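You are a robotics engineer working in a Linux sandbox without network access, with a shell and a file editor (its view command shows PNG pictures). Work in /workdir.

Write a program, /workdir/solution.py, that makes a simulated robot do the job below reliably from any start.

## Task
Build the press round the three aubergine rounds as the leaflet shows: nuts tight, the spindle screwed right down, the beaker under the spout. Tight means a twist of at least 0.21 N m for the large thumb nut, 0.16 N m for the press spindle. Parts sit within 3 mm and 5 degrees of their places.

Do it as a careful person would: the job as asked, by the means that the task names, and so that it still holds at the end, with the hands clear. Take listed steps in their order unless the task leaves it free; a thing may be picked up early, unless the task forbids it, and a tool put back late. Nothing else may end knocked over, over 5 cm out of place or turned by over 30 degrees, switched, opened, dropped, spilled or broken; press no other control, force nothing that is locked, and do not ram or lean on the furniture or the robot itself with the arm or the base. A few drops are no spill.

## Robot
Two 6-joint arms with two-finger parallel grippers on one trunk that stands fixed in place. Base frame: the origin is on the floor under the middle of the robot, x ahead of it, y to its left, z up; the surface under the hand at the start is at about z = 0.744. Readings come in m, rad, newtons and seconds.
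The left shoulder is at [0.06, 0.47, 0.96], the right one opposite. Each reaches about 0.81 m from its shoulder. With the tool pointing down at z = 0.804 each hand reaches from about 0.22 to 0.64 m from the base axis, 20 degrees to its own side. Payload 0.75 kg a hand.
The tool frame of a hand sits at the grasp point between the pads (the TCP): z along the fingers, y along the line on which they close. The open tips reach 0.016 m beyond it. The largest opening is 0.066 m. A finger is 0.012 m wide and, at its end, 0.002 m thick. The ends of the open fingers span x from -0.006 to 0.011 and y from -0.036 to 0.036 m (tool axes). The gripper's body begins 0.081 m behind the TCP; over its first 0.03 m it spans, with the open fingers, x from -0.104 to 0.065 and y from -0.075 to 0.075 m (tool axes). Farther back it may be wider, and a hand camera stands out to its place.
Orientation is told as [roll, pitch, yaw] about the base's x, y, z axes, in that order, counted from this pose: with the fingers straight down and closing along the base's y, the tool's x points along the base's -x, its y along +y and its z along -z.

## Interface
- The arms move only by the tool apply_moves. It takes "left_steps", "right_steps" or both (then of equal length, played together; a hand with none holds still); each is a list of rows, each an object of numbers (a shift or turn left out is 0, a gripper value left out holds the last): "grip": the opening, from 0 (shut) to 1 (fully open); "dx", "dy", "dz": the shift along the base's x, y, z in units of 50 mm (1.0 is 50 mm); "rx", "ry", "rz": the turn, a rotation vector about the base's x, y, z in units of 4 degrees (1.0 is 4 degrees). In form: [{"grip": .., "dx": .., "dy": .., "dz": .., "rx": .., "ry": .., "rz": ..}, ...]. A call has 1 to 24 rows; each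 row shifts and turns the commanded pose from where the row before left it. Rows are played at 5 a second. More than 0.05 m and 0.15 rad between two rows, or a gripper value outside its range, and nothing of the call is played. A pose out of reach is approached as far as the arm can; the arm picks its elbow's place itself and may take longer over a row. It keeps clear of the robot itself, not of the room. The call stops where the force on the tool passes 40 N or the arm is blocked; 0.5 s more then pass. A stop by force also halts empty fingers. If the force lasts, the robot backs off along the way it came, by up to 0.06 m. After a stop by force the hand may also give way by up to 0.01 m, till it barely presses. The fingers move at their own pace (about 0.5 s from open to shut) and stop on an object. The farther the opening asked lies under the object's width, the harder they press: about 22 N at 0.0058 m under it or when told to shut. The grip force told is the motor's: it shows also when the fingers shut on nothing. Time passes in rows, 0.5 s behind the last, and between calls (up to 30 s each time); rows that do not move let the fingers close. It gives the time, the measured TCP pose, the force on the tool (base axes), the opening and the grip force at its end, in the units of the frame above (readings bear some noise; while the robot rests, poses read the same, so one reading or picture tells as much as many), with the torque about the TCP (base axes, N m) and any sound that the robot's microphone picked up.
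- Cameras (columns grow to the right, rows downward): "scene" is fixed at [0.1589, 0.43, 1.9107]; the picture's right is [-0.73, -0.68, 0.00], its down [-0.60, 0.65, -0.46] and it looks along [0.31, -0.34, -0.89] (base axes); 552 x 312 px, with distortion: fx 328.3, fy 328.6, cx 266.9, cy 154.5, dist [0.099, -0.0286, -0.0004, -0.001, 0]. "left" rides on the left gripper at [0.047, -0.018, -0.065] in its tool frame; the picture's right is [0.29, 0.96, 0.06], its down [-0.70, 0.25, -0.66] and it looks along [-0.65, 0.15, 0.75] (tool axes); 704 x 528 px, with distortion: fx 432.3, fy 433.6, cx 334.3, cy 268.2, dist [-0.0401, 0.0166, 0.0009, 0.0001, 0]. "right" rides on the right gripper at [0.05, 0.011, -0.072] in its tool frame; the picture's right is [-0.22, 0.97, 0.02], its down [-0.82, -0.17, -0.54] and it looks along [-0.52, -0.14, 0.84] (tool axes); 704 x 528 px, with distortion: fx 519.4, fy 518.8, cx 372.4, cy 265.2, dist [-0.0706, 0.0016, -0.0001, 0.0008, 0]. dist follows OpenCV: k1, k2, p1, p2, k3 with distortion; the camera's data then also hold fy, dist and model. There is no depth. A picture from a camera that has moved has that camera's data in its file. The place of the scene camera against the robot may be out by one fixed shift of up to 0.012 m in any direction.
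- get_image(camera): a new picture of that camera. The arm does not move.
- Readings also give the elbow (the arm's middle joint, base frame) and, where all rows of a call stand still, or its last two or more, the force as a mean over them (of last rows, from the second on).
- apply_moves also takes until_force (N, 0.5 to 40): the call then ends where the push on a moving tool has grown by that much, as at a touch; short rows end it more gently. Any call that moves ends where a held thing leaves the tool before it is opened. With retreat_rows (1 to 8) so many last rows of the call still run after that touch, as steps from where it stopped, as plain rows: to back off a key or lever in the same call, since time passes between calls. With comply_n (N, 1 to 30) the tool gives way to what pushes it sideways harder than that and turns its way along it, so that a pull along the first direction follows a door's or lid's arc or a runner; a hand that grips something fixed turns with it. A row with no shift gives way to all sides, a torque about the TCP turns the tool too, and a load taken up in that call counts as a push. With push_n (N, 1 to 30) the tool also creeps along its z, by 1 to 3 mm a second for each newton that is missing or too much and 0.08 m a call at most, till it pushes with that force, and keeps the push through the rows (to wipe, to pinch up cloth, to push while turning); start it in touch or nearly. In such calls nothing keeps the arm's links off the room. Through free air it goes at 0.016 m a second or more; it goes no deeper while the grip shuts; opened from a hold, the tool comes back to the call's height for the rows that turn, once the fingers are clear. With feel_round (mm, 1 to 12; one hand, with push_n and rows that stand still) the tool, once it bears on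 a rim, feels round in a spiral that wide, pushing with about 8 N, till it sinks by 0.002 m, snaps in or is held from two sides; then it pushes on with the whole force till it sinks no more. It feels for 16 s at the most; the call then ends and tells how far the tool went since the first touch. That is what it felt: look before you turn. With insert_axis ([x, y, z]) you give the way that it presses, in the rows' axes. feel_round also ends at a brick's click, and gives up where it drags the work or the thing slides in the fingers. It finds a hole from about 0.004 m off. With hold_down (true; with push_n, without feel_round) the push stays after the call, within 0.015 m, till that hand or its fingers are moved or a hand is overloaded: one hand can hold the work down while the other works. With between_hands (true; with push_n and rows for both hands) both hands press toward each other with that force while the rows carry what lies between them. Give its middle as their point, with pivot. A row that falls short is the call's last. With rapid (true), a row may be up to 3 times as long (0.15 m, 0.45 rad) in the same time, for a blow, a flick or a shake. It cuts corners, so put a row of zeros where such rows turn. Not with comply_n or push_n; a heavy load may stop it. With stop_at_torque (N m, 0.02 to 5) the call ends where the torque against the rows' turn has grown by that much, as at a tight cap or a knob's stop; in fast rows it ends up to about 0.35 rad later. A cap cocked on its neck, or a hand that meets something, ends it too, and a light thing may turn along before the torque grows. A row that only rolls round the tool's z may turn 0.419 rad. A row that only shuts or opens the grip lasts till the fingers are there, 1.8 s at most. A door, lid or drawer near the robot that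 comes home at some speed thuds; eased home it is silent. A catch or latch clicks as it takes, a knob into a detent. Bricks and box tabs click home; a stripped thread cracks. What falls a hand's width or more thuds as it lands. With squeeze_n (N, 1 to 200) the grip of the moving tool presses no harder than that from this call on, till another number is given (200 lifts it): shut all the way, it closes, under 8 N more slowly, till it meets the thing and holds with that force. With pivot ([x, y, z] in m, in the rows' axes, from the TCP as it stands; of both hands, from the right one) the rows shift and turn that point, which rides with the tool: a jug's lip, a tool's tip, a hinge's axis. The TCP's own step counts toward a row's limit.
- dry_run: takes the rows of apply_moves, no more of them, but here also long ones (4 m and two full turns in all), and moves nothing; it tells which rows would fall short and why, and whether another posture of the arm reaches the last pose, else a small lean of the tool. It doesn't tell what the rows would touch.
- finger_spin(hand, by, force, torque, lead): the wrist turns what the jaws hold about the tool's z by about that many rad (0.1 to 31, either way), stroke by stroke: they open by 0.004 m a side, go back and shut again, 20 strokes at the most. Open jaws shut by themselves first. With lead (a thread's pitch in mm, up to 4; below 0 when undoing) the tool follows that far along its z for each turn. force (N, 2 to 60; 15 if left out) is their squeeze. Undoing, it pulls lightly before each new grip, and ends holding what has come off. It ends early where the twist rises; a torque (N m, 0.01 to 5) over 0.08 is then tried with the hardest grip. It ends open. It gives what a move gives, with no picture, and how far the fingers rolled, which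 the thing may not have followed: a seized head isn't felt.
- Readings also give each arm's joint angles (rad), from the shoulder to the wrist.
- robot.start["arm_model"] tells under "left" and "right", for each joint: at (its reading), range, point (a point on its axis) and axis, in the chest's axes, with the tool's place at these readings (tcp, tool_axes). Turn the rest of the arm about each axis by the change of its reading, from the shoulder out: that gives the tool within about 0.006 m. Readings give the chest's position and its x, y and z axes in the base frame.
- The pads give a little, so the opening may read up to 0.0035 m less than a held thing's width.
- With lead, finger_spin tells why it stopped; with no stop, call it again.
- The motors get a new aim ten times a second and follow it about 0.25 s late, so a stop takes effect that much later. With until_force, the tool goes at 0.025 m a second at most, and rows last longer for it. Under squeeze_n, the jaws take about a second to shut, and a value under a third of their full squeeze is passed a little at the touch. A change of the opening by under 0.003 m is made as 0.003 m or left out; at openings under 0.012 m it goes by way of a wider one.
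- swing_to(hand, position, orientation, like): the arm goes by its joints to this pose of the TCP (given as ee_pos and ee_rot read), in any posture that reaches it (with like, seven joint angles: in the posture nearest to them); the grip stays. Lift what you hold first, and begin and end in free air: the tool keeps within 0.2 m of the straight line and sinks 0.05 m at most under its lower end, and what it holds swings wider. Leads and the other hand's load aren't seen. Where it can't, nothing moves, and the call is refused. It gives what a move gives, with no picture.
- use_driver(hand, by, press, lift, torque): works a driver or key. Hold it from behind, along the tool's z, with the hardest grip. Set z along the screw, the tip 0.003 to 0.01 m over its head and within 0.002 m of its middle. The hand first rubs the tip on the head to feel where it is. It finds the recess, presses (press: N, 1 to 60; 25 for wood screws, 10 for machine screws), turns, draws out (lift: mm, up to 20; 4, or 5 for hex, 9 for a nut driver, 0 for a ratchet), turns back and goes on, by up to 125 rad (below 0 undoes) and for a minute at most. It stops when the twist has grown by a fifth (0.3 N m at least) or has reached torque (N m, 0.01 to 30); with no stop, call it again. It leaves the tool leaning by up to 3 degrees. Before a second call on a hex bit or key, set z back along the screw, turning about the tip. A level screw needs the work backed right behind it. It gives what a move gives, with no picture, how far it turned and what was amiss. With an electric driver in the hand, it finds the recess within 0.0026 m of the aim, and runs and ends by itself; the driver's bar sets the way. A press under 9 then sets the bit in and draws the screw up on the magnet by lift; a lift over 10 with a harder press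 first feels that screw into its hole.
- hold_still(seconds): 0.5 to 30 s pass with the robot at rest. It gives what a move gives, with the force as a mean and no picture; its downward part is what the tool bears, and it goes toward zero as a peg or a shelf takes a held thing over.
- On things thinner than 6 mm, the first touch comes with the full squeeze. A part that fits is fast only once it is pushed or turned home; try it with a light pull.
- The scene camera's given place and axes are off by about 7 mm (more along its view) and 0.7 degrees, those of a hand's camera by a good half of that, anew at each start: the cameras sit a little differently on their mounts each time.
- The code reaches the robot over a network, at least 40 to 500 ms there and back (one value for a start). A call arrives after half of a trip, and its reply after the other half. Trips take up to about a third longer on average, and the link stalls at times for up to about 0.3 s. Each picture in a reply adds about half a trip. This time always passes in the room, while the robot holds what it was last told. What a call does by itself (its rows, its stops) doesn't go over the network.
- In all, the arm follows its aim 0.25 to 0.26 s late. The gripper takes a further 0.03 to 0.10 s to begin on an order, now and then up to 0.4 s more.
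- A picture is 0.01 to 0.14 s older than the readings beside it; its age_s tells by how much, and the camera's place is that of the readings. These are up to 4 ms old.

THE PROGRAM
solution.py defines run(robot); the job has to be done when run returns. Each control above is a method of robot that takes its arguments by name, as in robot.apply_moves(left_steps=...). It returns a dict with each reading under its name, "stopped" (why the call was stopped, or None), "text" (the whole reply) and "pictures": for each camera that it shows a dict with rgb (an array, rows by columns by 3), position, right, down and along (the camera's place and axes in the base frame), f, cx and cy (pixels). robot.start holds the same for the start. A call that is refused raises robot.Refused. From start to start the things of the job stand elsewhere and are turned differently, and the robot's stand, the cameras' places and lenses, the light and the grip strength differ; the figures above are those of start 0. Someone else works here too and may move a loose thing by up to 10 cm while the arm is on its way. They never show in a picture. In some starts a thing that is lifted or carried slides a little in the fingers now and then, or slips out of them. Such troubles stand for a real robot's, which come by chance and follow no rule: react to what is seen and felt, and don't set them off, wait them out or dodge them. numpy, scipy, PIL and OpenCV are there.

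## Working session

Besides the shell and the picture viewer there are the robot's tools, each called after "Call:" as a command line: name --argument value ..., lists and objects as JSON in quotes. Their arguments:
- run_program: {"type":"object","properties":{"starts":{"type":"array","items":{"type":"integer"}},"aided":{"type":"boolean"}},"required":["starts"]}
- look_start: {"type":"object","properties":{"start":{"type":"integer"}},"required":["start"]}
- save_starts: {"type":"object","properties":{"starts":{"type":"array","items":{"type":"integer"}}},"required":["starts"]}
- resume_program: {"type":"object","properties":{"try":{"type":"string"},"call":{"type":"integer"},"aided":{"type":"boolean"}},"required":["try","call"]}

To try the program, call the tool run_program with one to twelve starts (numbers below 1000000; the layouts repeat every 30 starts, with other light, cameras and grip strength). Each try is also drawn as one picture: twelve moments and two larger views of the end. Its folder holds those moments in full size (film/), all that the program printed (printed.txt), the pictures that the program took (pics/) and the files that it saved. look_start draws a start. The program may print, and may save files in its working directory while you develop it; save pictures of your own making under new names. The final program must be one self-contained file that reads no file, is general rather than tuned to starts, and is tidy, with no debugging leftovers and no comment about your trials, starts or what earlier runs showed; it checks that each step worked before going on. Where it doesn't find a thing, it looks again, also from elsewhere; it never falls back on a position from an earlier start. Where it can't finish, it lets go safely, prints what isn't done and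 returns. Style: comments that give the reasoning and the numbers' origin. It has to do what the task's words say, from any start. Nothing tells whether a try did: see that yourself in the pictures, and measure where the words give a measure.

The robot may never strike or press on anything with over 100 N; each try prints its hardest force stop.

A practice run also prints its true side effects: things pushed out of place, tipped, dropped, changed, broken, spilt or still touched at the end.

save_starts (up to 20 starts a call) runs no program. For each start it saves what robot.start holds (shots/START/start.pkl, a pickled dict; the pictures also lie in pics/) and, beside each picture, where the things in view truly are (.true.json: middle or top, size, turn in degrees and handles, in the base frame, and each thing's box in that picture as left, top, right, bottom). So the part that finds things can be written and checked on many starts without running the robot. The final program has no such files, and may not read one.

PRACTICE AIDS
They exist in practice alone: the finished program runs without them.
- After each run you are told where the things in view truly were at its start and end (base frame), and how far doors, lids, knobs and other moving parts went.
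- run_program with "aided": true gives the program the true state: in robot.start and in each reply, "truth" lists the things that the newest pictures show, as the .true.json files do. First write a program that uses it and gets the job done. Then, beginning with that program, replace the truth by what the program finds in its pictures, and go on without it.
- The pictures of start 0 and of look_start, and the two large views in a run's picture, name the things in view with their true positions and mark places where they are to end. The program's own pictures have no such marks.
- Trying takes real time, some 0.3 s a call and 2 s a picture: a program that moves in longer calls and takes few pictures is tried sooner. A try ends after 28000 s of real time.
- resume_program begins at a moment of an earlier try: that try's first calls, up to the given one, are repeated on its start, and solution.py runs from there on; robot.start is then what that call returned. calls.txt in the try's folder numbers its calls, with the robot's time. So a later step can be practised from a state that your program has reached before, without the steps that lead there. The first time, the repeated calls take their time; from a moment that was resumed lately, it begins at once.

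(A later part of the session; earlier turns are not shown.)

```bash
cd /workdir && cat src/30_vision.py src/35_finding.py src/40_kinematics.py
```

```text
# ---------------------------------------------------------------- pictures

WAYS = 8                    # edges are sorted into so many directions
SPREADS = (7, 3, 1)         # px by which an edge may miss, from the rough search to the fine one
UNSEEN = 0.2                # what an edge scores where the camera can't tell


def doubled_slopes(image):
    """The squared slope with its angle doubled, so that the colours add up whichever side is the brighter."""
    gx, gy = (cv2.Sobel(image, -1, *order, scale=1 / 8) for order in ((1, 0), (0, 1)))
    parts = [cv2.transform(part, np.ones((1, 3), np.float32)) for part in (gx * gx - gy * gy, 2 * gx * gy)]
    return cv2.GaussianBlur(cv2.merge(parts), (0, 0), 0.7)


class Picture:
    """A picture with the lens's distortion taken out, and the camera's pose T."""

    def __init__(self, data):
        rgb = np.asarray(data["rgb"], np.uint8)
        self.K = np.array([[data["f"], 0, data["cx"]], [0, data.get("fy", data["f"]), data["cy"]], [0, 0, 1]])
        lens = np.array(data.get("dist", np.zeros(5)), float)
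        maps = cv2.initUndistortRectifyMap(self.K, lens, None, self.K, rgb.shape[1::-1], cv2.CV_32FC1)
        self.rgb = cv2.remap(rgb, *maps, cv2.INTER_CUBIC, borderMode=cv2.BORDER_REPLICATE)
        u, _, vt = np.linalg.svd(np.c_[data["right"], data["down"], data["along"]])
        self.T = frame(u @ vt, data["position"])
        self.screens = []       # what stood in the way when it was taken, and has moved since
        self.cover(Shape(), self.T)

    @property
    def eye(self):
        return self.T[:3, 3]

    def pixels(self, points):
        Q = (points - self.eye) @ self.T[:3, :3]
        return Q[..., :2] / np.maximum(Q[..., 2:], 1 * MM) * self.K.diagonal()[:2] + self.K[:2, 2]

    def pixel_rates(self, points, origin):
        """How the points' pixels move as they are nudged about origin: n x 6 x 2."""
        moves = np.concatenate([np.broadcast_to(np.eye(3), (len(points), 3, 3)),
                                np.cross(np.eye(3), (points - origin)[:, None])], 1)
        return (self.pixels(points[:, None] + 1e-6 * moves) - self.pixels(points)[:, None]) / 1e-6

    def cells(self, pixels):
        rows, columns = self.free.shape
        return (np.clip(pixels[..., 1] + 0.5, 0, rows - 1).astype(np.int32),
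                np.clip(pixels[..., 0] + 0.5, 0, columns - 1).astype(np.int32))

    def shows(self, points):
        return self.free[self.cells(self.pixels(points))] > 0

    def cover(self, shape, T):
        """Mark the picture's rim, and what the shape hides, as unusable."""
        self.free = np.pad(np.ones(np.subtract(self.rgb.shape[:2], 6), np.uint8), 3)
        for corners in shape.corners:
            P = put(T, corners)
            P = np.concatenate([P + (P[:, None] - P) * k for k in np.linspace(0, 0.5, 6)]).reshape(-1, 3)
            hull = cv2.convexHull(np.clip(self.pixels(P), -9000, 9000).astype(np.int32))
            cv2.fillConvexPoly(self.free, hull, 0)
            cv2.polylines(self.free, [hull], True, 0, 9)

    @property
    @lru_cache(13)
    def smooth(self):
        return cv2.GaussianBlur(self.rgb.astype(np.float32), (0, 0), 0.7)

    @property
    @lru_cache(1)
    def slopes(self):
        """Size and direction of the colour's change at each pixel."""
        a, b = cv2.split(doubled_slopes(self.smooth))
        return np.sqrt(np.hypot(a, b)), np.arctan2(b, a) / 2

    @cached_property
    def grain(self):
        """The slope that noise alone gives: most of a picture is plain."""
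        return max(0.5, float(np.percentile(self.slopes[0][::4, ::4], 40)))

    @cached_property
    def light(self):
        return float(np.median(self.rgb.max(2)[self.free > 0]))

    @property
    @lru_cache(13)
    def edge_maps(self):
        """For each spread and direction: how clear an edge there is near each pixel, of 255."""
        size, angle = self.slopes
        y, x = np.indices(size.shape, np.float32)
        clear = 255 * self.free * size ** 2 / (size ** 2 + (3.5 * self.grain) ** 2)
        for way in (1, -1):
            clear *= size >= cv2.remap(size, x + way * np.cos(angle), y + way * np.sin(angle), cv2.INTER_LINEAR)
        at = clear > 40
        thin = np.zeros((WAYS, *size.shape), np.uint8)
        for k in range(WAYS):
            thin[k][at] = clear[at] * np.clip(2 - 1.7 * abs(wrap(angle[at] * WAYS / np.pi - k, WAYS)), 0, 1)
        maps = []
        for spread in SPREADS:
            disc = cv2.getStructuringElement(cv2.MORPH_ELLIPSE, (2 * spread + 1,) * 2)
            wide = np.array([cv2.GaussianBlur(cv2.dilate(m, disc), (0, 0), 0.2 + 0.45 * spread) for m in thin])
            # In clutter, edges run every way and prove little.
            clutter = (wide.sum(0, np.uint16) // (2 * WAYS)).astype(np.uint8)
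            wide = np.where(self.free, wide - np.minimum(wide, clutter), np.uint8(255 * UNSEEN))
            maps.append(wide[:, ::2, ::2].copy() if spread > 1 else wide)
        return maps

    def nearest_edges(self, pixels, normals, reach):
        """For each pixel: how far along its normal the likeliest edge lies, and how clear it is."""
        steps = np.arange(-reach - 2, reach + 3)
        line = (pixels[:, None] + normals[:, None] * steps[:, None]).astype(np.float32)
        along = np.float32(normals[:, None, ::-1] * [1, -1])
        colours = sum(cv2.remap(self.smooth, line + along * k, None, cv2.INTER_LINEAR) for k in (-2, 0, 2)) / 3
        slope = norm(colours[:, 2:] - colours[:, :-2]) / 2 / self.grain
        slope *= cv2.remap(self.free, line[:, 1:-1], None, cv2.INTER_NEAREST)
        a, b, c = slope[:, :-2], slope[:, 1:-1], slope[:, 2:]
        offsets = steps[2:-2] + np.clip((a - c) / (2 * a - 4 * b + 2 * c - 1e-6), -0.5, 0.5)
        clear = ((b > a) & (b >= c) & (a * c > 0) & (b > 2)) * b / (b + 6)
        best = np.arange(len(pixels)), (clear * np.exp(-(offsets / reach) ** 2)).argmax(1)
        return offsets[best], clear[best]


class Outline:
    """The edges of a body that a picture should show, if the body is where it is thought to be."""

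    def __init__(self, picture, body, others=()):
        eye = put(inv(body.T), picture.eye)
        P, T, weight = body.shape.edges(eye)
        points = put(body.T, P)
        seen = np.flatnonzero((weight > 0) & picture.shows(points))
        lifted = P[seen] + unit(eye - P[seen]) * 2 * body.shape.rows[seen, 12:13]
        seen = seen[~body.shape.hides(lifted, eye, -0.8 * MM)]
        for other in (*others, *picture.screens):
            if other is not body and len(seen):
                there = inv(other.T)
                seen = seen[~other.shape.hides(put(there, points[seen]), put(there, picture.eye), 0.3 * MM)]
        self.picture = picture
        self.points, self.weight = points[seen], weight[seen]
        self.share = self.weight.sum() / (weight.sum() + 1e-9)
        self.pixels = picture.pixels(self.points)
        along = picture.pixels(self.points + T[seen] @ body.T[:3, :3].T * body.shape.step * MM) - self.pixels
        self.normals = unit(along)[:, ::-1] * [1, -1]
        # Points that crowd within a few pixels tell the same thing.
        self.weight = self.weight * np.minimum(norm(along) / 4, 1)
        self.ways = np.round(heading(self.normals.T) * WAYS / np.pi).astype(int) % WAYS

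    def scores(self, pixels, level):
        rows, columns = (index >> int(SPREADS[level] > 1) for index in self.picture.cells(pixels))
        return self.picture.edge_maps[level][self.ways, rows, columns] @ np.float32(self.weight) / 255

    def thin_out(self, most):
        keep = slice(None, None, len(self.points) // most + 1)
        self.points, self.weight = self.points[keep], self.weight[keep] * keep.step
        self.pixels, self.normals, self.ways = self.pixels[keep], self.normals[keep], self.ways[keep]
        return self


def doubt(shifts, turns, axes=np.eye(3), lever=(0, 0, 0)):
    """A root of a pose's covariance, from mm and degrees; lever leads from the point it turns about to its origin."""
    sizes = np.r_[np.broadcast_to(shifts, 3) * MM, np.broadcast_to(turns, 3) * DEG]
    root = np.kron(np.eye(2), axes[:3, :3]) * sizes
    root[:3, 3:] = np.cross(root[3:, 3:].T, lever).T
    return root


def either(a, b):
    """The doubt that two doubts add up to."""
    return np.linalg.cholesky(a @ a.T + b @ b.T)


def agreement(pictures, body, others=()):
    """How well the pictures show the body's edges (0 to 1), and from how many points that is judged."""
    outlines = [Outline(picture, body, others) for picture in pictures]
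    count = sum(o.weight.sum() for o in outlines)
    return sum(o.scores(o.pixels, -1) for o in outlines) / (count + 3), count


def search(pictures, body, spread, others=(), tries=1500):
    """Move the body to the pose within its doubt whose edges show best: many tries, of which the best breed."""
    outlines = [Outline(picture, body, others).thin_out(260) for picture in pictures]
    count = sum(o.weight.sum() for o in outlines)
    if count < 5:
        return
    rates = [np.einsum("nkp,kj->jnp", o.picture.pixel_rates(o.points, body.T[:3, 3]), spread).reshape(6, -1)
             for o in outlines]
    stacked = np.hstack(rates)
    moved = 2 * stacked @ stacked.T / stacked.shape[1]
    random = np.random.default_rng(0)
    x = random.normal(size=(tries, 6))
    for level, px in ((0, 4), (0, 3), (1, 2), (1, 1.3), (1, 0.8), (2, 0.5), (2, 0.3)):
        score = sum(o.scores(np.float32(x @ J).reshape(len(x), -1, 2) + np.float32(o.pixels), level)
                    for o, J in zip(outlines, rates)) / count
        best = x[np.argsort(0.004 * (x * x).sum(1) - score)[:tries // 40]]
        step = np.linalg.cholesky(np.linalg.inv(3 * moved / px ** 2 + 6 * np.eye(6)))
        x = np.r_[best, np.repeat(best, 12, 0) + random.normal(size=(12 * len(best), 6)) @ step.T]
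    body.T = nudged(body.T, spread @ best[0])


def refine(pictures, bodies, priors, others=(), reaches=(5, 4, 3, 2, 2)):
    """Fit edges by least squares. priors maps each picture or body that may move to (pose, doubt).

    Returns the information that the pictures gave, six rows for each of them.
    """
    slot = {mover: slice(6 * i, 6 * i + 6) for i, mover in enumerate(priors)}
    size = 6 * len(slot)
    for reach in reaches:
        J, offsets, weights = np.zeros((0, size)), np.zeros(0), np.zeros(0)
        for picture, body in itertools.product(pictures, bodies):
            outline = Outline(picture, body, [*bodies, *others])
            if len(outline.points):
                offset, clear = picture.nearest_edges(outline.pixels, outline.normals, reach)
                rows = np.zeros((len(offset), size))
                for mover, sign in ((body, 1), (picture, -1)):
                    if mover in slot:
                        rates = picture.pixel_rates(outline.points, mover.T[:3, 3])
                        rows[:, slot[mover]] = sign * np.einsum("nkp,np->nk", rates, outline.normals)
                J, offsets, weights = np.r_[J, rows], np.r_[offsets, offset], np.r_[weights, clear * outline.weight]
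        stiff, pull = np.zeros((size, size)), np.zeros(size)
        for mover, (T, spread) in priors.items():
            at = slot[mover]
            stiff[at, at] = np.linalg.inv(spread @ spread.T)
            pull[at] = stiff[at, at] @ gap(T, mover.T)
        x = np.zeros(size)
        for tolerance in (0.6 * reach, 0.45 * reach, 0.45 * reach):
            trust = weights / (1 + ((offsets - J @ x) / tolerance) ** 2) ** 2
            information = J.T @ (J * trust[:, None])
            x = np.linalg.solve(information + stiff, J.T @ (trust * offsets) + pull)
        for mover in priors:
            mover.T = nudged(mover.T, x[slot[mover]])
    return information


def match(pictures, body, spread, others=(), tries=1500):
    """Find the body's pose within its doubt. Tells how well it then shows."""
    before = body.T
    search(pictures, body, spread, others, tries)
    refine(pictures, [body], {body: (before, spread)}, others, (3, 3, 2, 2))
    return agreement(pictures, body, others)[0]
class Plan:
    """Level edges as on a drawing from above, layer by layer: an edge in a layer shows there from every side."""
    CELL, LAYER = 2 * MM, 3 * MM

    def __init__(self, pictures, low, high):
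        self.pictures, self.low = pictures, np.array(low)
        self.size = np.ceil((high - self.low) / self.CELL).astype(int)
        self.layers = {}

    def layer(self, index):
        """Edges as complex numbers (how clear, and twice the direction), and how dark it is there."""
        if index not in self.layers:
            total, views = np.zeros((*self.size, 3), np.float32), np.full(self.size, 0.5, np.float32)
            fine = self.CELL / 2
            sheet = np.array([[0, fine, self.low[0] - fine / 2], [fine, 0, self.low[1] - fine / 2],
                              [0, 0, index * self.LAYER], [0, 0, 1]])
            x, y = (self.low[k] + self.CELL * np.arange(self.size[k], dtype=np.float32) for k in (0, 1))
            for picture in self.pictures:
                H = picture.K @ (inv(picture.T) @ sheet)[:3]
                flat, free = (cv2.warpPerspective(image, H, 2 * self.size[::-1], flags=cv2.WARP_INVERSE_MAP | 1)
                              for image in (picture.smooth, picture.free))
                edges = doubled_slopes(flat)
                edges /= (cv2.magnitude(*cv2.split(edges)) + (4 * picture.grain) ** 2)[..., None]
                drop = (picture.eye[2] - index * self.LAYER) ** 2
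                steep = drop / (drop + (x[:, None] - picture.eye[0]) ** 2 + (y - picture.eye[1]) ** 2)
                weight = np.float32(free[::2, ::2] * steep ** 2)
                dark = np.clip(2.2 - 2.5 * flat[::2, ::2].max(2) / picture.light, 0, 1)
                edges = cv2.resize(edges, self.size[::-1], interpolation=cv2.INTER_AREA)
                total += np.dstack([edges, dark]) * weight[..., None]
                views += weight
            a, b, dark = cv2.split(cv2.GaussianBlur(total / views[..., None], (0, 0), 0.6))
            self.layers[index] = a + np.complex64(1j) * b, cv2.blur(dark, (5, 5))
        return self.layers[index]

    def under(self, point):
        """The layer of a point of a part, and the slices that pair the part's places with the point's."""
        i, j, k = np.round(point / [self.CELL, self.CELL, self.LAYER]).astype(int)
        rows, columns = self.size
        return (self.layer(k), np.s_[max(-i, 0):rows - i, max(-j, 0):columns - j],
                np.s_[max(i, 0):rows + i, max(j, 0):columns + j])

    def places(self, kind, rests, grounds, most):
        """The likeliest poses of a part that rests in one of the given ways, at any heading, with their scores."""
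        best, which, poses = np.zeros(self.size, np.float32), np.zeros(self.size, int), []
        for rest in rests:
            lying, eye = Shape().join(kind.shape, rest), np.array([1e-4, 1e-4, 10])
            points, tangents, weights = lying.edges(eye)
            seen = np.flatnonzero((weights > 0) & (abs(tangents[:, 2]) < 0.7) & ~lying.hides(points, eye, -1.2 * MM))
            seen = np.random.default_rng(0).permutation(seen)[:70]
            points, ways = points[seen], np.exp(2j * heading(tangents[seen].T))
            step = min(15 * DEG, 3.5 * MM / norm(points[:, :2]).max())
            for yaw, ground in itertools.product(np.arange(0, kind.period(rest) + 1e-9, step), grounds):
                T = shift(z=ground) @ turn(UP, yaw)
                total = np.zeros(self.size, np.complex64)
                for point, way in zip(put(T, points), np.complex64(ways * np.exp(2j * yaw) / len(ways))):
                    (edges, _), here, there = self.under(point)
                    total[here] += edges[there] * way
                score = total.real
                if kind.black is not None:
                    (_, dark), here, there = self.under(put(T @ rest, kind.black))
                    score[here] *= 0.3 + 1.7 * dark[there]
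                which[score > best] = len(poses)
                best = np.maximum(best, score)
                poses.append(T @ rest)
        peaks = np.argwhere(best == cv2.dilate(best, np.ones((9, 9))))
        peaks = peaks[np.argsort(-best[tuple(peaks.T)])[:most]]
        return [(best[i, j], shift(*self.low + self.CELL * np.array([i, j])) @ poses[which[i, j]]) for i, j in peaks]


def red_ring(picture, height):
    """Where a picture best shows the press's tray, a red ring round a grey floor, at about that height."""
    cell = 3 * MM
    grid = np.moveaxis(np.mgrid[0.3:0.8:cell, -0.35:0.4:cell, height:height + 0.5], 0, -1)[:, :, 0]
    flat = cv2.remap(picture.smooth, np.float32(picture.pixels(grid)), None, cv2.INTER_LINEAR) + 8
    radius = norm(np.moveaxis(np.mgrid[-22:23, -22:23], 0, -1)) * cell
    ring, floor = abs(radius - 54 * MM) < 9 * MM, radius < 32 * MM
    redness = np.log(flat[..., 0] / flat[..., 1])
    # The least red quarter of the ring counts, so that a red bar doesn't pass for it.
    quarter = ring * np.outer(*[np.arange(45) < 23] * 2)
    quarters = [cv2.filter2D(redness, -1, np.rot90(quarter / quarter.sum(), k).copy()) for k in range(4)]
    score = np.min(quarters, 0) - 0.7 * cv2.filter2D(redness, -1, floor / floor.sum())
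    return grid[np.unravel_index((score * picture.shows(grid)).argmax(), score.shape)]
# ---------------------------------------------------------------- the arms' build (from arm_model)

UPPER_ARM, FOREARM, HAND, KINK = 0.30586, 0.3, 0.19975, 0.19597
# The joints are kept off their stops, off a straight elbow and off a straight wrist.
LOWEST = np.array([-1.45, -0.7, 0.48, -1.7, 0.25, -2.95])
HIGHEST = np.array([1.45, 1.19, 2.3, 1.7, 2.1, 2.95])
STOPS = np.array([[-3, -1.8, 0.25, -3, -1.8, -3.04], [3, 1.215, 3.1, 3, 2.19, 3.04]])
DOWN = np.diag([-1.0, 1, -1])
WIDEST = 0.066


def about(axis, angles):
    R = np.zeros((*np.shape(angles), 3, 3))
    i, j = (axis + 1) % 3, (axis + 2) % 3
    R[..., axis, axis] = 1
    R[..., i, i] = R[..., j, j] = np.cos(angles)
    R[..., j, i] = np.sin(angles)
    R[..., i, j] = -R[..., j, i]
    return R


def frames(R, p):
    T = np.zeros((*np.broadcast_shapes(R.shape[:-2], np.shape(p)[:-1]), 4, 4))
    T[..., :3, :3], T[..., :3, 3], T[..., 3, 3] = R, p, 1
    return T


def leaned(toward, lean, roll=0.0):
    """Tool axes with the fingers leaning from straight down toward a heading."""
    return about(2, toward) @ about(1, -lean) @ DOWN @ about(2, roll)


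def links(shoulder, q):
    """Elbow, wrist and tool axes for the joints (waist, shoulder, elbow, roll, pitch, roll)."""
    waist = about(2, q[..., 0])
    elbow = shoulder + UPPER_ARM * (waist @ about(1, q[..., 1] + KINK - np.pi / 2))[..., 0]
    forearm = waist @ about(1, q[..., 1] + q[..., 2] - np.pi / 2)
    axes = forearm @ about(0, q[..., 3]) @ about(1, q[..., 4]) @ about(0, q[..., 5]) @ about(1, np.pi / 2)
    return elbow, elbow + FOREARM * forearm[..., 0], axes


def forward(shoulder, q):
    _, wrist, axes = links(shoulder, q)
    return frames(axes, wrist + HAND * axes[..., 2])


def tool_steps(a, b):
    """How the tool shifts and turns from each of the joints a to those of b."""
    A, B = forward(0, a), forward(0, b)
    turns = Rotation.from_matrix(B[..., :3, :3] @ A[..., :3, :3].swapaxes(-1, -2)).as_rotvec()
    return np.c_[(B - A)[:, :3, 3], turns]


def joint_rates(q):
    """How the tool shifts and turns with each joint: 6 x 6."""
    return tool_steps(q, q + 1e-6 * np.eye(6)).T / 1e-6


def row_shares(steps):
    """How much each step takes of what a row may do, 0.05 m and 0.15 rad."""
    return np.maximum(norm(steps[:, :3]) / 0.05, norm(steps[:, 3:]) / 0.15)


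def backward(shoulder, T):
    """The joints for tool poses, elbow up and wrist bent down. Out of reach, the arm comes out straight."""
    x, y, z = np.moveaxis(T[..., :3, 3] - HAND * T[..., :3, 2] - shoulder, -1, 0)
    cosine = (x * x + y * y + z * z - UPPER_ARM ** 2 - FOREARM ** 2) / (2 * UPPER_ARM * FOREARM)
    bend = np.arccos(np.clip(cosine, -1, 1))
    rise = np.arctan2(z, np.hypot(x, y)) + np.arctan2(FOREARM * np.sin(bend), UPPER_ARM + FOREARM * np.cos(bend))
    waist = np.arctan2(y, x)
    W = about(1, rise - bend) @ about(2, -waist) @ T[..., :3, :3] @ about(1, -np.pi / 2)
    return np.stack([waist, np.pi / 2 - KINK - rise, bend + KINK, np.arctan2(W[..., 1, 0], -W[..., 2, 0]),
                     np.arccos(np.clip(W[..., 0, 0], -1, 1)), np.arctan2(W[..., 0, 1], W[..., 0, 2])], -1)


def leeway(q):
    """How far (rad) the joints are from their limits; below 0 the pose can't be held."""
    return np.minimum(q - LOWEST, HIGHEST - q).min(-1)
```

```bash
cd /workdir && cat src/50_arms.py src/60_room.py
```

```text
# ---------------------------------------------------------------- driving the arms

# Friction leaves each joint so far (rad) behind its aim, whichever way it last went; measured in small steps.
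SLACK = np.array([2, 17, 7.5, 3, 4.5, 2.7]) / 1000
# Each joint also sags by so much (rad) per m of the hand's lever, and the shoulder's slack grows with that lever.
SAG = np.array([0, 46, 16, 28, 25, 0]) / 1000
# How far an arm may be from its drawing: joint zeros, the shoulder's seat, the camera's seat (m, rad).
FAULT_SIZES = np.r_[20, 8, 6, 40, 40, 50, [1.5] * 3, [8] * 3, [0.6] * 3, [4] * 3] / 1000
FULL_SQUEEZE = 200


class Mishap(Exception):
    """A step went wrong in a way that another attempt may mend."""


class Lost(Mishap):
    def __init__(self, part):
        super().__init__(f"the {part.kind.name} is not where it was")
        self.part = part


class Arm:
    def __init__(self, rig, side):
        start = rig.robot.start
        self.rig, self.side = rig, side
        self.sign = 1 if side == "left" else -1
        self.shoulder = np.add(start["chest position"], start["arm_model"][side]["point"][1])
        self.faults = np.zeros(18)
        self.held = self.hold = None        # the part in the fingers, and its pose in the tool frame
        self.read(start)
        self.way, self.bias, self.slack = np.zeros(6), np.zeros(6), SLACK.copy()
        self.aim = self.q + self.lag(self.q)
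        self.lag_doubt = np.diag(np.r_[[0.002] * 3, [0.005] * 3, 0.2 * SLACK, 0.15 * SLACK] ** 2)
        self.told_mount = inv(self.told) @ Picture(start["pictures"][side]).T
        self.mount = self.told_mount

    def read(self, reply):
        turned = Rotation.from_euler("xyz", reply[self.side + "_ee_rot"]).as_matrix()
        self.told = frame(turned @ DOWN, reply[self.side + "_ee_pos"])
        self.q = backward(self.shoulder, self.told)
        self.opening = reply[self.side + "_opening"]
        if self.held:
            self.held.T = self.T @ self.hold

    @property
    def other(self):
        return self.rig.arms[self.sign > 0]

    def forearm(self, q):
        elbow, wrist, _ = links(self.shoulder, q + self.faults[:6])
        along = unit(wrist - elbow)
        across = unit(np.cross(UP, along))
        return frames(np.stack([along, across, np.cross(along, across)], -1), elbow)

    def body(self):
        shape = Shape().join(hand_shape(round(self.opening / MM)), self.T, 0)
        return Body(shape.join(forearm_shape(), self.forearm(self.q)), np.eye(4))

    def clouds(self, q):
        """For each posture, points all over the hand, its load and the forearm."""
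        load = [put(self.hold, self.held.kind.points)] if self.held else []
        hand = np.concatenate([*hand_points(round(self.opening / MM)), *load])
        return np.concatenate([put(self.true_pose(q), hand), put(self.forearm(q), forearm_points())], 1)

    def true_pose(self, q, faults=None):
        faults = self.faults if faults is None else faults
        return nudged(shift(*self.shoulder), faults[6:12]) @ forward(0, q + faults[:6])

    def joints(self, T):
        return backward(0, inv(nudged(shift(*self.shoulder), self.faults[6:12])) @ T) - self.faults[:6]

    def camera(self, faults=None):
        """The camera in the tool frame."""
        return nudged(np.eye(4), (self.faults if faults is None else faults)[12:]) @ self.mount

    @property
    def T(self):
        return self.true_pose(self.q)

    def look(self):
        picture = Picture(self.rig.robot.get_image(camera=self.side)["pictures"][self.side])
        self.q = backward(self.shoulder, picture.T @ inv(self.told_mount))
        picture.arm, picture.q, picture.opening = self, self.q, self.opening
        picture.screens = [self.other.body()]
        return self.place_camera(picture)

    def place_camera(self, picture):
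        tool = self.true_pose(picture.q)
        picture.T = tool @ self.camera()
        picture.cover(fingers_shape(picture.opening), tool)
        return picture

    def find_mount(self, pictures):
        """The open fingers, dark in every picture, show where the camera truly sits."""
        light = np.percentile([picture.rgb.max(2) for picture in pictures], 75, axis=0)
        shadow = np.minimum(light, np.percentile(light, 22) + 60)
        data = self.rig.robot.start["pictures"][self.side]
        picture = Picture({**data, "rgb": np.dstack([shadow] * 3), "dist": np.zeros(5)})
        picture.T, picture.grain = self.told_mount, 1.5
        fingers, spread = Body(fingers_shape(WIDEST), np.eye(4)), doubt(4.5, 0.25)
        search([picture], fingers, spread, tries=12000)
        refine([picture], [fingers], {fingers: (np.eye(4), spread)}, reaches=(10, 6, 4, 3, 2))
        picture.T = self.mount = inv(fingers.T) @ self.told_mount
        picture.cover(fingers.shape, np.eye(4))
        self.view = picture         # tells which points of the tool frame the camera sees

    def lag(self, q):
        lever = joint_rates(q)[2]
        return self.bias + SAG * lever + self.way * self.slack * [1, 0.1 - 1.9 * lever[1], 1, 1, 1, 1]

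    def aims(self, path):
        """What to ask of the joints so that they follow the path in spite of their friction."""
        # A joint with next to nothing to do is left in the middle of its slack, where nothing stirs it.
        busy = abs(np.array(path) - self.q).max(0) > np.array([0.5, 0.6, 1, 2, 1.5, 2]) / 1000
        out, last, self.way = [], self.q, np.zeros(6)
        for q in path:
            moves = busy & (abs(q - last) > 0.0004)
            self.way = np.where(moves, np.sign(q - last), self.way)
            last = np.where(moves, q, last)
            out.append(np.clip(q + self.lag(q), *STOPS))
        return out

    def learn_lag(self, travel):
        """A Kalman filter for the commanded pose, the sag and the slack, after a move through free air.

        Each call lands some 0.5 mm off at random, and leaves the commanded pose 0.3 mm further astray.
        """
        to_joints = np.linalg.pinv(joint_rates(self.q))
        travel = min(travel, 1)
        self.lag_doubt += np.diag(np.r_[[0.0003] * 3, [0.0005] * 3, 0.4 * travel * SLACK, 0.15 * travel * SLACK] ** 2)
        seen = np.c_[-to_joints, np.eye(6), np.diag(self.way)]
        scatter = to_joints @ doubt(0.45, 0.14)
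        noise = scatter @ scatter.T + np.diag((0.0005 + self.slack * (self.way == 0)) ** 2)
        gain = self.lag_doubt @ seen.T @ np.linalg.inv(seen @ self.lag_doubt @ seen.T + noise)
        change = gain @ (self.aim - self.q - self.lag(self.q))
        self.lag_doubt -= gain @ seen @ self.lag_doubt
        self.aim = self.aim + to_joints @ change[:6]
        self.bias += change[6:12]
        self.slack = np.clip(self.slack + change[12:], 0.4 * SLACK, 1.8 * SLACK)

    def rows(self, aims):
        rows = []
        for aim in aims:
            for count in itertools.count(int(abs(aim - self.aim).max() / 0.25) + 1):
                q = np.linspace(self.aim, aim, count + 1)
                steps = tool_steps(q[:-1], q[1:])
                if row_shares(steps).max() < 0.99:
                    break
            rows += [dict(zip(("dx", "dy", "dz", "rx", "ry", "rz"), step))
                     for step in (steps / np.repeat([0.05, 4 * DEG], 3)).tolist()]
            self.aim = aim
        return rows

    def reset_aim(self):
        """A row that fell short leaves the commanded pose out of reach; swing_to sets it outright."""
        self.aim = np.clip(self.q, LOWEST, HIGHEST)
        T = forward(self.shoulder, self.aim)
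        self.rig.call("swing_to", hand=self.side, position=T[:3, 3].tolist(),
                      orientation=Rotation.from_matrix(T[:3, :3] @ DOWN).as_euler("xyz").tolist(),
                      like=np.insert(self.aim, 2, 0).tolist())

    def line(self, T, step, start=None):
        """Joints along the straight way to T, so far apart."""
        start = self.T if start is None else start
        whole = gap(T, start)
        count = int(max(norm(whole[:3]), 0.2 * norm(whole[3:])) / step) + 1
        return [self.joints(nudged(start, whole * k / count)) for k in range(1, count + 1)]

    def follow(self, path, **how):
        return self.rig.play({self: path}, **how)

    def go(self, T, step=0.012, **how):
        path = self.line(T, step)
        return self.follow(path + path[-1:], **how)

    def grip(self, width, squeeze=FULL_SQUEEZE):
        self.rig.call("apply_moves", **{self.side + "_steps": [{"grip": min(width / WIDEST, 1)}]}, squeeze_n=squeeze)


class Rig:
    def __init__(self, robot):
        self.robot = robot
        self.arms = self.left, self.right = Arm(self, "left"), Arm(self, "right")

    def call(self, control, **arguments):
        try:
            reply = self.reply = getattr(self.robot, control)(**arguments)
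        except self.robot.Refused as refusal:
            raise Mishap(f"{control} was refused: {refusal}") from refusal
        for arm in self.arms:
            arm.read(reply)
        return reply

    def play(self, paths, touching=False, **options):
        """Lead arms along joint paths together. Tells whether they got through without a stop."""
        before = {arm: arm.q for arm in paths}
        through = self.send({arm: arm.rows(arm.aims(path)) for arm, path in paths.items()}, **options)
        for arm in paths:
            trace(arm, paths[arm], touching, through)
            if through and not touching:
                arm.learn_lag(abs(arm.q - before[arm]).max())
        return through

    def send(self, rows, **options):
        length = max(map(len, rows.values()))
        for first in range(0, length, 24):
            reply = self.call("apply_moves", **options, **{
                arm.side + "_steps": (steps + [{"dx": 0.0}] * (length - len(steps)))[first:first + 24]
                for arm, steps in rows.items()})
            cut_short = reply["stopped"] or "out of reach" in reply["text"]
            for arm in rows if cut_short else ():
                arm.aim = arm.q.copy()
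                arm.lag_doubt[:6, :6] += doubt(4, 0.6) ** 2
                if not reply["stopped"]:
                    note("SHORT", [k + str(v) for k, v in reply.items() if "out of reach" in k])
                    arm.reset_aim()
            for arm in rows:
                if arm.held and (arm.opening < 0.6 * MM or "left the tool" in (reply["stopped"] or "")):
                    part, arm.held = arm.held, None
                    raise Lost(part)
            if cut_short:
                return False
        return True

    def scene(self):
        return Picture(self.robot.get_image(camera="scene")["pictures"]["scene"])


def fit_faults(arms, press, sightings):
    """Set both arms' faults and the press's pose so that all pictures agree. Returns the press's size factor.

    Each sighting is a picture, the press's pose in its camera's frame, and the information on that pose.
    """
    weights = []
    for picture, _, information in sightings:
        # Beside the picture's own noise, an arm's pose is good to 0.4 mm and 0.1 degrees at the camera.
        noise = doubt(0.4, 0.1, lever=press.T[:3, 3] - picture.eye)
        weights.append(np.linalg.inv(np.linalg.cholesky(noise @ noise.T + 6 * np.linalg.inv(information + np.eye(6)))))
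    # The press stands level, and that fixes the frame.
    sizes = np.r_[0.03, 0.03, 0.03, 0.0001, 0.0001, 0.2, 0.05, FAULT_SIZES, FAULT_SIZES]

    def misfits(x):
        x, out = x * sizes, []
        for (picture, seen, _), weight in zip(sightings, weights):
            faults = x[7:].reshape(2, -1)[arms.index(picture.arm)]
            camera = picture.arm.true_pose(picture.q, faults) @ picture.arm.camera(faults)
            out.append(weight @ gap(camera @ frame(seen[:3, :3], seen[:3, 3] * (1 + x[6])), nudged(press.T, x[:6])))
        return np.array(out)

    x = np.zeros(len(sizes))
    for tolerance in (100, 20, 6, 6, 6):
        now = misfits(x)
        trust = 1 / (1 + (norm(now)[:, None] / tolerance) ** 2)
        J = np.array([((misfits(x + 1e-4 * d) - now) * trust).ravel() for d in np.eye(len(x))]).T / 1e-4
        x -= np.linalg.solve(J.T @ J + np.eye(len(x)), J.T @ (now * trust).ravel() + x)
    x *= sizes
    press.T = nudged(press.T, x[:6])
    for arm, faults in zip(arms, x[7:].reshape(2, -1)):
        arm.faults = faults
    return 1 + x[6]
# ---------------------------------------------------------------- keeping clear

def skin(solids, step):
    """Points all over the solids, which are given by their corners, about step apart."""
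    def between(a, b):
        return np.linspace(a, b, int(norm(b - a).max() / step * 1.5) + 2)

    points = []
    for corners in solids:
        low, high = np.split(corners, 2)
        for rings in (between(low, high), between(low, low.mean(0)), between(high, high.mean(0))):
            points.append(between(rings, np.roll(rings, 1, 1)).reshape(-1, 3))
    points = np.concatenate(solids + points)
    return points[np.unique(np.round(points / step), axis=0, return_index=True)[1]]


@cache
def hand_points(opening_mm):
    """Points on the fingertips and on the rest of the hand, in the tool frame; closer where it is slim."""
    solids = hand_shape(opening_mm).corners
    tips, fingers, body = solids[0:6:3], solids[1:3] + solids[4:6], solids[6:]
    return np.concatenate([*tips, skin(tips, 5 * MM)]), np.r_[skin(fingers, 11 * MM), skin(body, 17 * MM)]


@cache
def forearm_points():
    return skin(forearm_shape().corners, 30 * MM)


class Heights:
    """A map of how high things reach. A pose that clears it can also be come to from straight above."""
    CELL, CORNER, SIZE = 1.5 * MM, np.array([0.1, -0.7]), (570, 1000)
    MARGINS = (0, 1.5, 3, 6, 12, 21)        # mm

    def __init__(self, bodies, ground):
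        self.map = np.full(self.SIZE, ground, np.float32)
        for body in bodies:
            placed = Shape().join(body.shape, body.T, 0)
            for planes, corners in zip(placed.solids, placed.corners):
                self.stamp(planes, corners)

    def cells(self, points):
        index = ((points[..., :2] - self.CORNER) / self.CELL + 0.5).astype(np.int32)
        return tuple(np.clip(index[..., k], 0, self.SIZE[k] - 1) for k in (0, 1))

    def stamp(self, planes, corners):
        patch = tuple(slice(index.min(), index.max() + 1) for index in self.cells(corners))
        xy = np.moveaxis(np.mgrid[patch], 0, -1) * self.CELL + self.CORNER
        up = planes[:, 2] >= 0
        z = (planes[:, 3] + 0.3 * MM - xy @ planes[:, :2].T) / (planes[:, 2] + np.where(up, 1e-6, -1e-6))
        top = z[..., up].min(-1)
        self.map[patch] = np.maximum(self.map[patch], top * (top > z[..., ~up].max(-1)))

    @cached_property
    def grown(self):
        sizes = [2 * round(margin * MM / self.CELL) + 1 for margin in self.MARGINS]
        return np.dstack([cv2.dilate(self.map, cv2.getStructuringElement(cv2.MORPH_ELLIPSE, (size, size))) + margin * MM
                          for size, margin in zip(sizes, self.MARGINS)])

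    def margin(self, clouds):
        """For each cloud of points, the widest margin (mm) that it keeps; -1 where it touches."""
        return np.array([-1, *self.MARGINS])[(self.grown[self.cells(clouds)] < clouds[..., 2:]).all(-2).sum(-1)]

    def clearance(self, poses, points):
        return np.concatenate([self.margin(put(T, points)) for T in np.array_split(poses, len(poses) // 200 + 1)])


def sweep(a, b, pace):
    """Joints from a to b, a left out, in steps that take that share of a row."""
    q = np.linspace(a, b, 9)
    count = int(max(8 * row_shares(tool_steps(q[:-1], q[1:])).max(), abs(b - a).max() / 0.22) / pace) + 1
    return np.linspace(a, b, count + 1)[1:]


def eased(before, path):
    """The path with its last step drawn out, so that the arm catches up before it stops or turns a corner."""
    last = [before, *path][-2]
    return [*path[:-1], *(path[-1] + (last - path[-1]) * k for k in (0.3, 0, 0))]


def raised(arm, q, lift):
    """The TCP so much higher: straight up if the joints allow, else tipped outward or drawn in a little."""
    T = shift(z=lift) @ arm.true_pose(q)
    outward, across, _ = about(2, q[0]).T
    tip, draw = (grid.ravel() for grid in np.meshgrid(np.arange(0, 1, 0.06), np.arange(0, 0.3, 0.01)))
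    R = Rotation.from_rotvec(np.outer(-tip, across)).as_matrix() @ T[:3, :3]
    options = arm.joints(frames(R, T[:3, 3] - np.outer(draw, outward)))
    return options[(0.15 * tip + draw + 99 * np.maximum(min(leeway(q), 0.2) - leeway(options), 0)).argmin()]


class Room:
    """Where one arm can go with what it holds, among the things and the other arm."""

    def __init__(self, arm, heights):
        self.arm, self.heights = arm, heights
        self.other = cKDTree(arm.other.clouds(arm.other.q[None])[0])

    def margins(self, postures):
        out = []
        for q in np.array_split(postures, len(postures) // 100 + 1):
            clouds = self.arm.clouds(q)
            # Both arms are known by scattered points, and may be some 15 mm closer than these.
            apart = self.other.query(clouds[:, ::2], distance_upper_bound=0.04)[0].min(1) / MM - 15
            out.append(np.minimum(self.heights.margin(clouds), np.maximum(apart, -1)))
        return np.concatenate(out)

    def escape(self, q, margin):
        """A straight way from q out to where the arm has that margin, which nowhere gets tighter."""
        arm = self.arm
        now = self.margins(q[None])[0]
        if now >= margin:
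            return q[None]
        T, (outward, across, _) = arm.true_pose(q), about(2, q[0]).T
        level = [-outward, across - outward, -across - outward, across, -across, outward]
        ways = [UP, UP - 0.3 * outward, -T[:3, 2], *[unit(way) + UP for way in level], *level]
        # A load that touches something may be threaded on it.
        for way in unit(np.array(ways[:1] if arm.held and now < 0 else ways)):
            path = arm.joints(frames(T[:3, :3], T[:3, 3] + np.outer(np.arange(0, 0.2, 0.005), way)))
            path = path[np.minimum.accumulate(leeway(path)) > min(leeway(q), 0) - 0.02]
            kept = self.margins(path)
            out = (kept >= margin).argmax()
            if out and kept[:out].min() >= min(now, 6) and (way[2] > 0.99 or (kept[8:out] >= 0).all()):
                return path[np.linspace(0, out, out // 4 + 2).astype(int)]

    def connect(self, start, goal, margin):
        """The corners of the shortest clear way between two postures, by way of higher and drawn-in ones."""
        def clear(a, b):
            between = sweep(a, b, margin / 70)
            return all(self.margins(q).min() >= margin for q in (between[::-5], between))

        if clear(start, goal):
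            return [start, goal]
        ends, random = np.array([start, goal]), np.random.default_rng(0)
        higher = [raised(self.arm, q, lift) for q in (*ends, ends.mean(0)) for lift in (0.03, 0.07, 0.13, 0.2, 0.3)]
        drawn_in = [np.r_[q[0], -0.3, 1.75, wrist] for q in ends for wrist in (q[3:], (0, 1.3, q[5]))]
        nodes = np.r_[ends, higher, drawn_in]
        nodes = np.r_[nodes, np.clip(random.choice(nodes, 50) + random.normal(0, 0.3, (50, 6)), LOWEST, HIGHEST)]
        nodes = nodes[self.margins(nodes) >= margin]
        lengths = norm((nodes - nodes[:, None]) * [1, 1, 1, 0.6, 0.6, 0.5]) + 0.2
        checked = set()
        for _ in range(150):
            way, toward = [0], dijkstra(lengths, indices=1, return_predecessors=True)[1]
            while way[-1] > 1 or way == [0]:
                way.append(toward[way[-1]])
            if way[-1] < 0:
                break
            for a, b in zip(way, way[1:]):
                if (a, b) not in checked and not clear(nodes[a], nodes[b]):
                    lengths[a, b] = lengths[b, a] = 0
                    break
                checked.add((a, b))
            else:
                return list(nodes[way])

    def route(self, goal):
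        """A clear path of joints to the goal, if there is one. The less room, the slower."""
        for margin, pace in ((21, 0.88), (12, 0.5), (6, 0.25)):
            out, back = self.escape(self.arm.q, margin), self.escape(goal, margin)
            corners = out is not None and back is not None and self.connect(out[-1], back[-1], margin)
            if corners:
                path = list(out)
                for a, b in zip(corners, corners[1:]):
                    # With the elbow nearly straight, its friction reads as a great force and stops a fast move.
                    path += eased(a, sweep(a, b, pace if min(a[2], b[2]) > 0.85 else 0.6 * pace))
                return path[1:] + (eased(back[-1], back[-2::-1]) if len(back) > 1 else [])

    def viewpoints(self, target, distance):
        """Clear poses from which the target shows just past the fingertips, and their lines of sight."""
        arm = self.arm
        eye = arm.camera()[:3, 3]
        sight = unit(np.array([0.016, 0, 0.016]) - eye)
        ahead = heading(target - arm.shoulder)
        toward, lean, roll, far = (grid.ravel() for grid in np.meshgrid(
            ahead + np.arange(-60, 61, 30) * DEG, np.arange(-20, 61, 10) * DEG, np.arange(-160, 161, 40) * DEG,
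            distance * np.array([1, 1.2, 1.45])))
        R = leaned(toward, lean, roll)
        poses = frames(R, target - R @ eye - far[:, None] * (R @ sight))
        poses = np.r_[poses[leeway(arm.joints(poses)) > 0.1], [arm.T]]
        poses = poses[(arm.joints(poses)[:, 2] > 0.75) & (self.margins(arm.joints(poses)) >= 21)]
        return poses, target - (poses @ np.r_[eye, 1])[:, :3]
```

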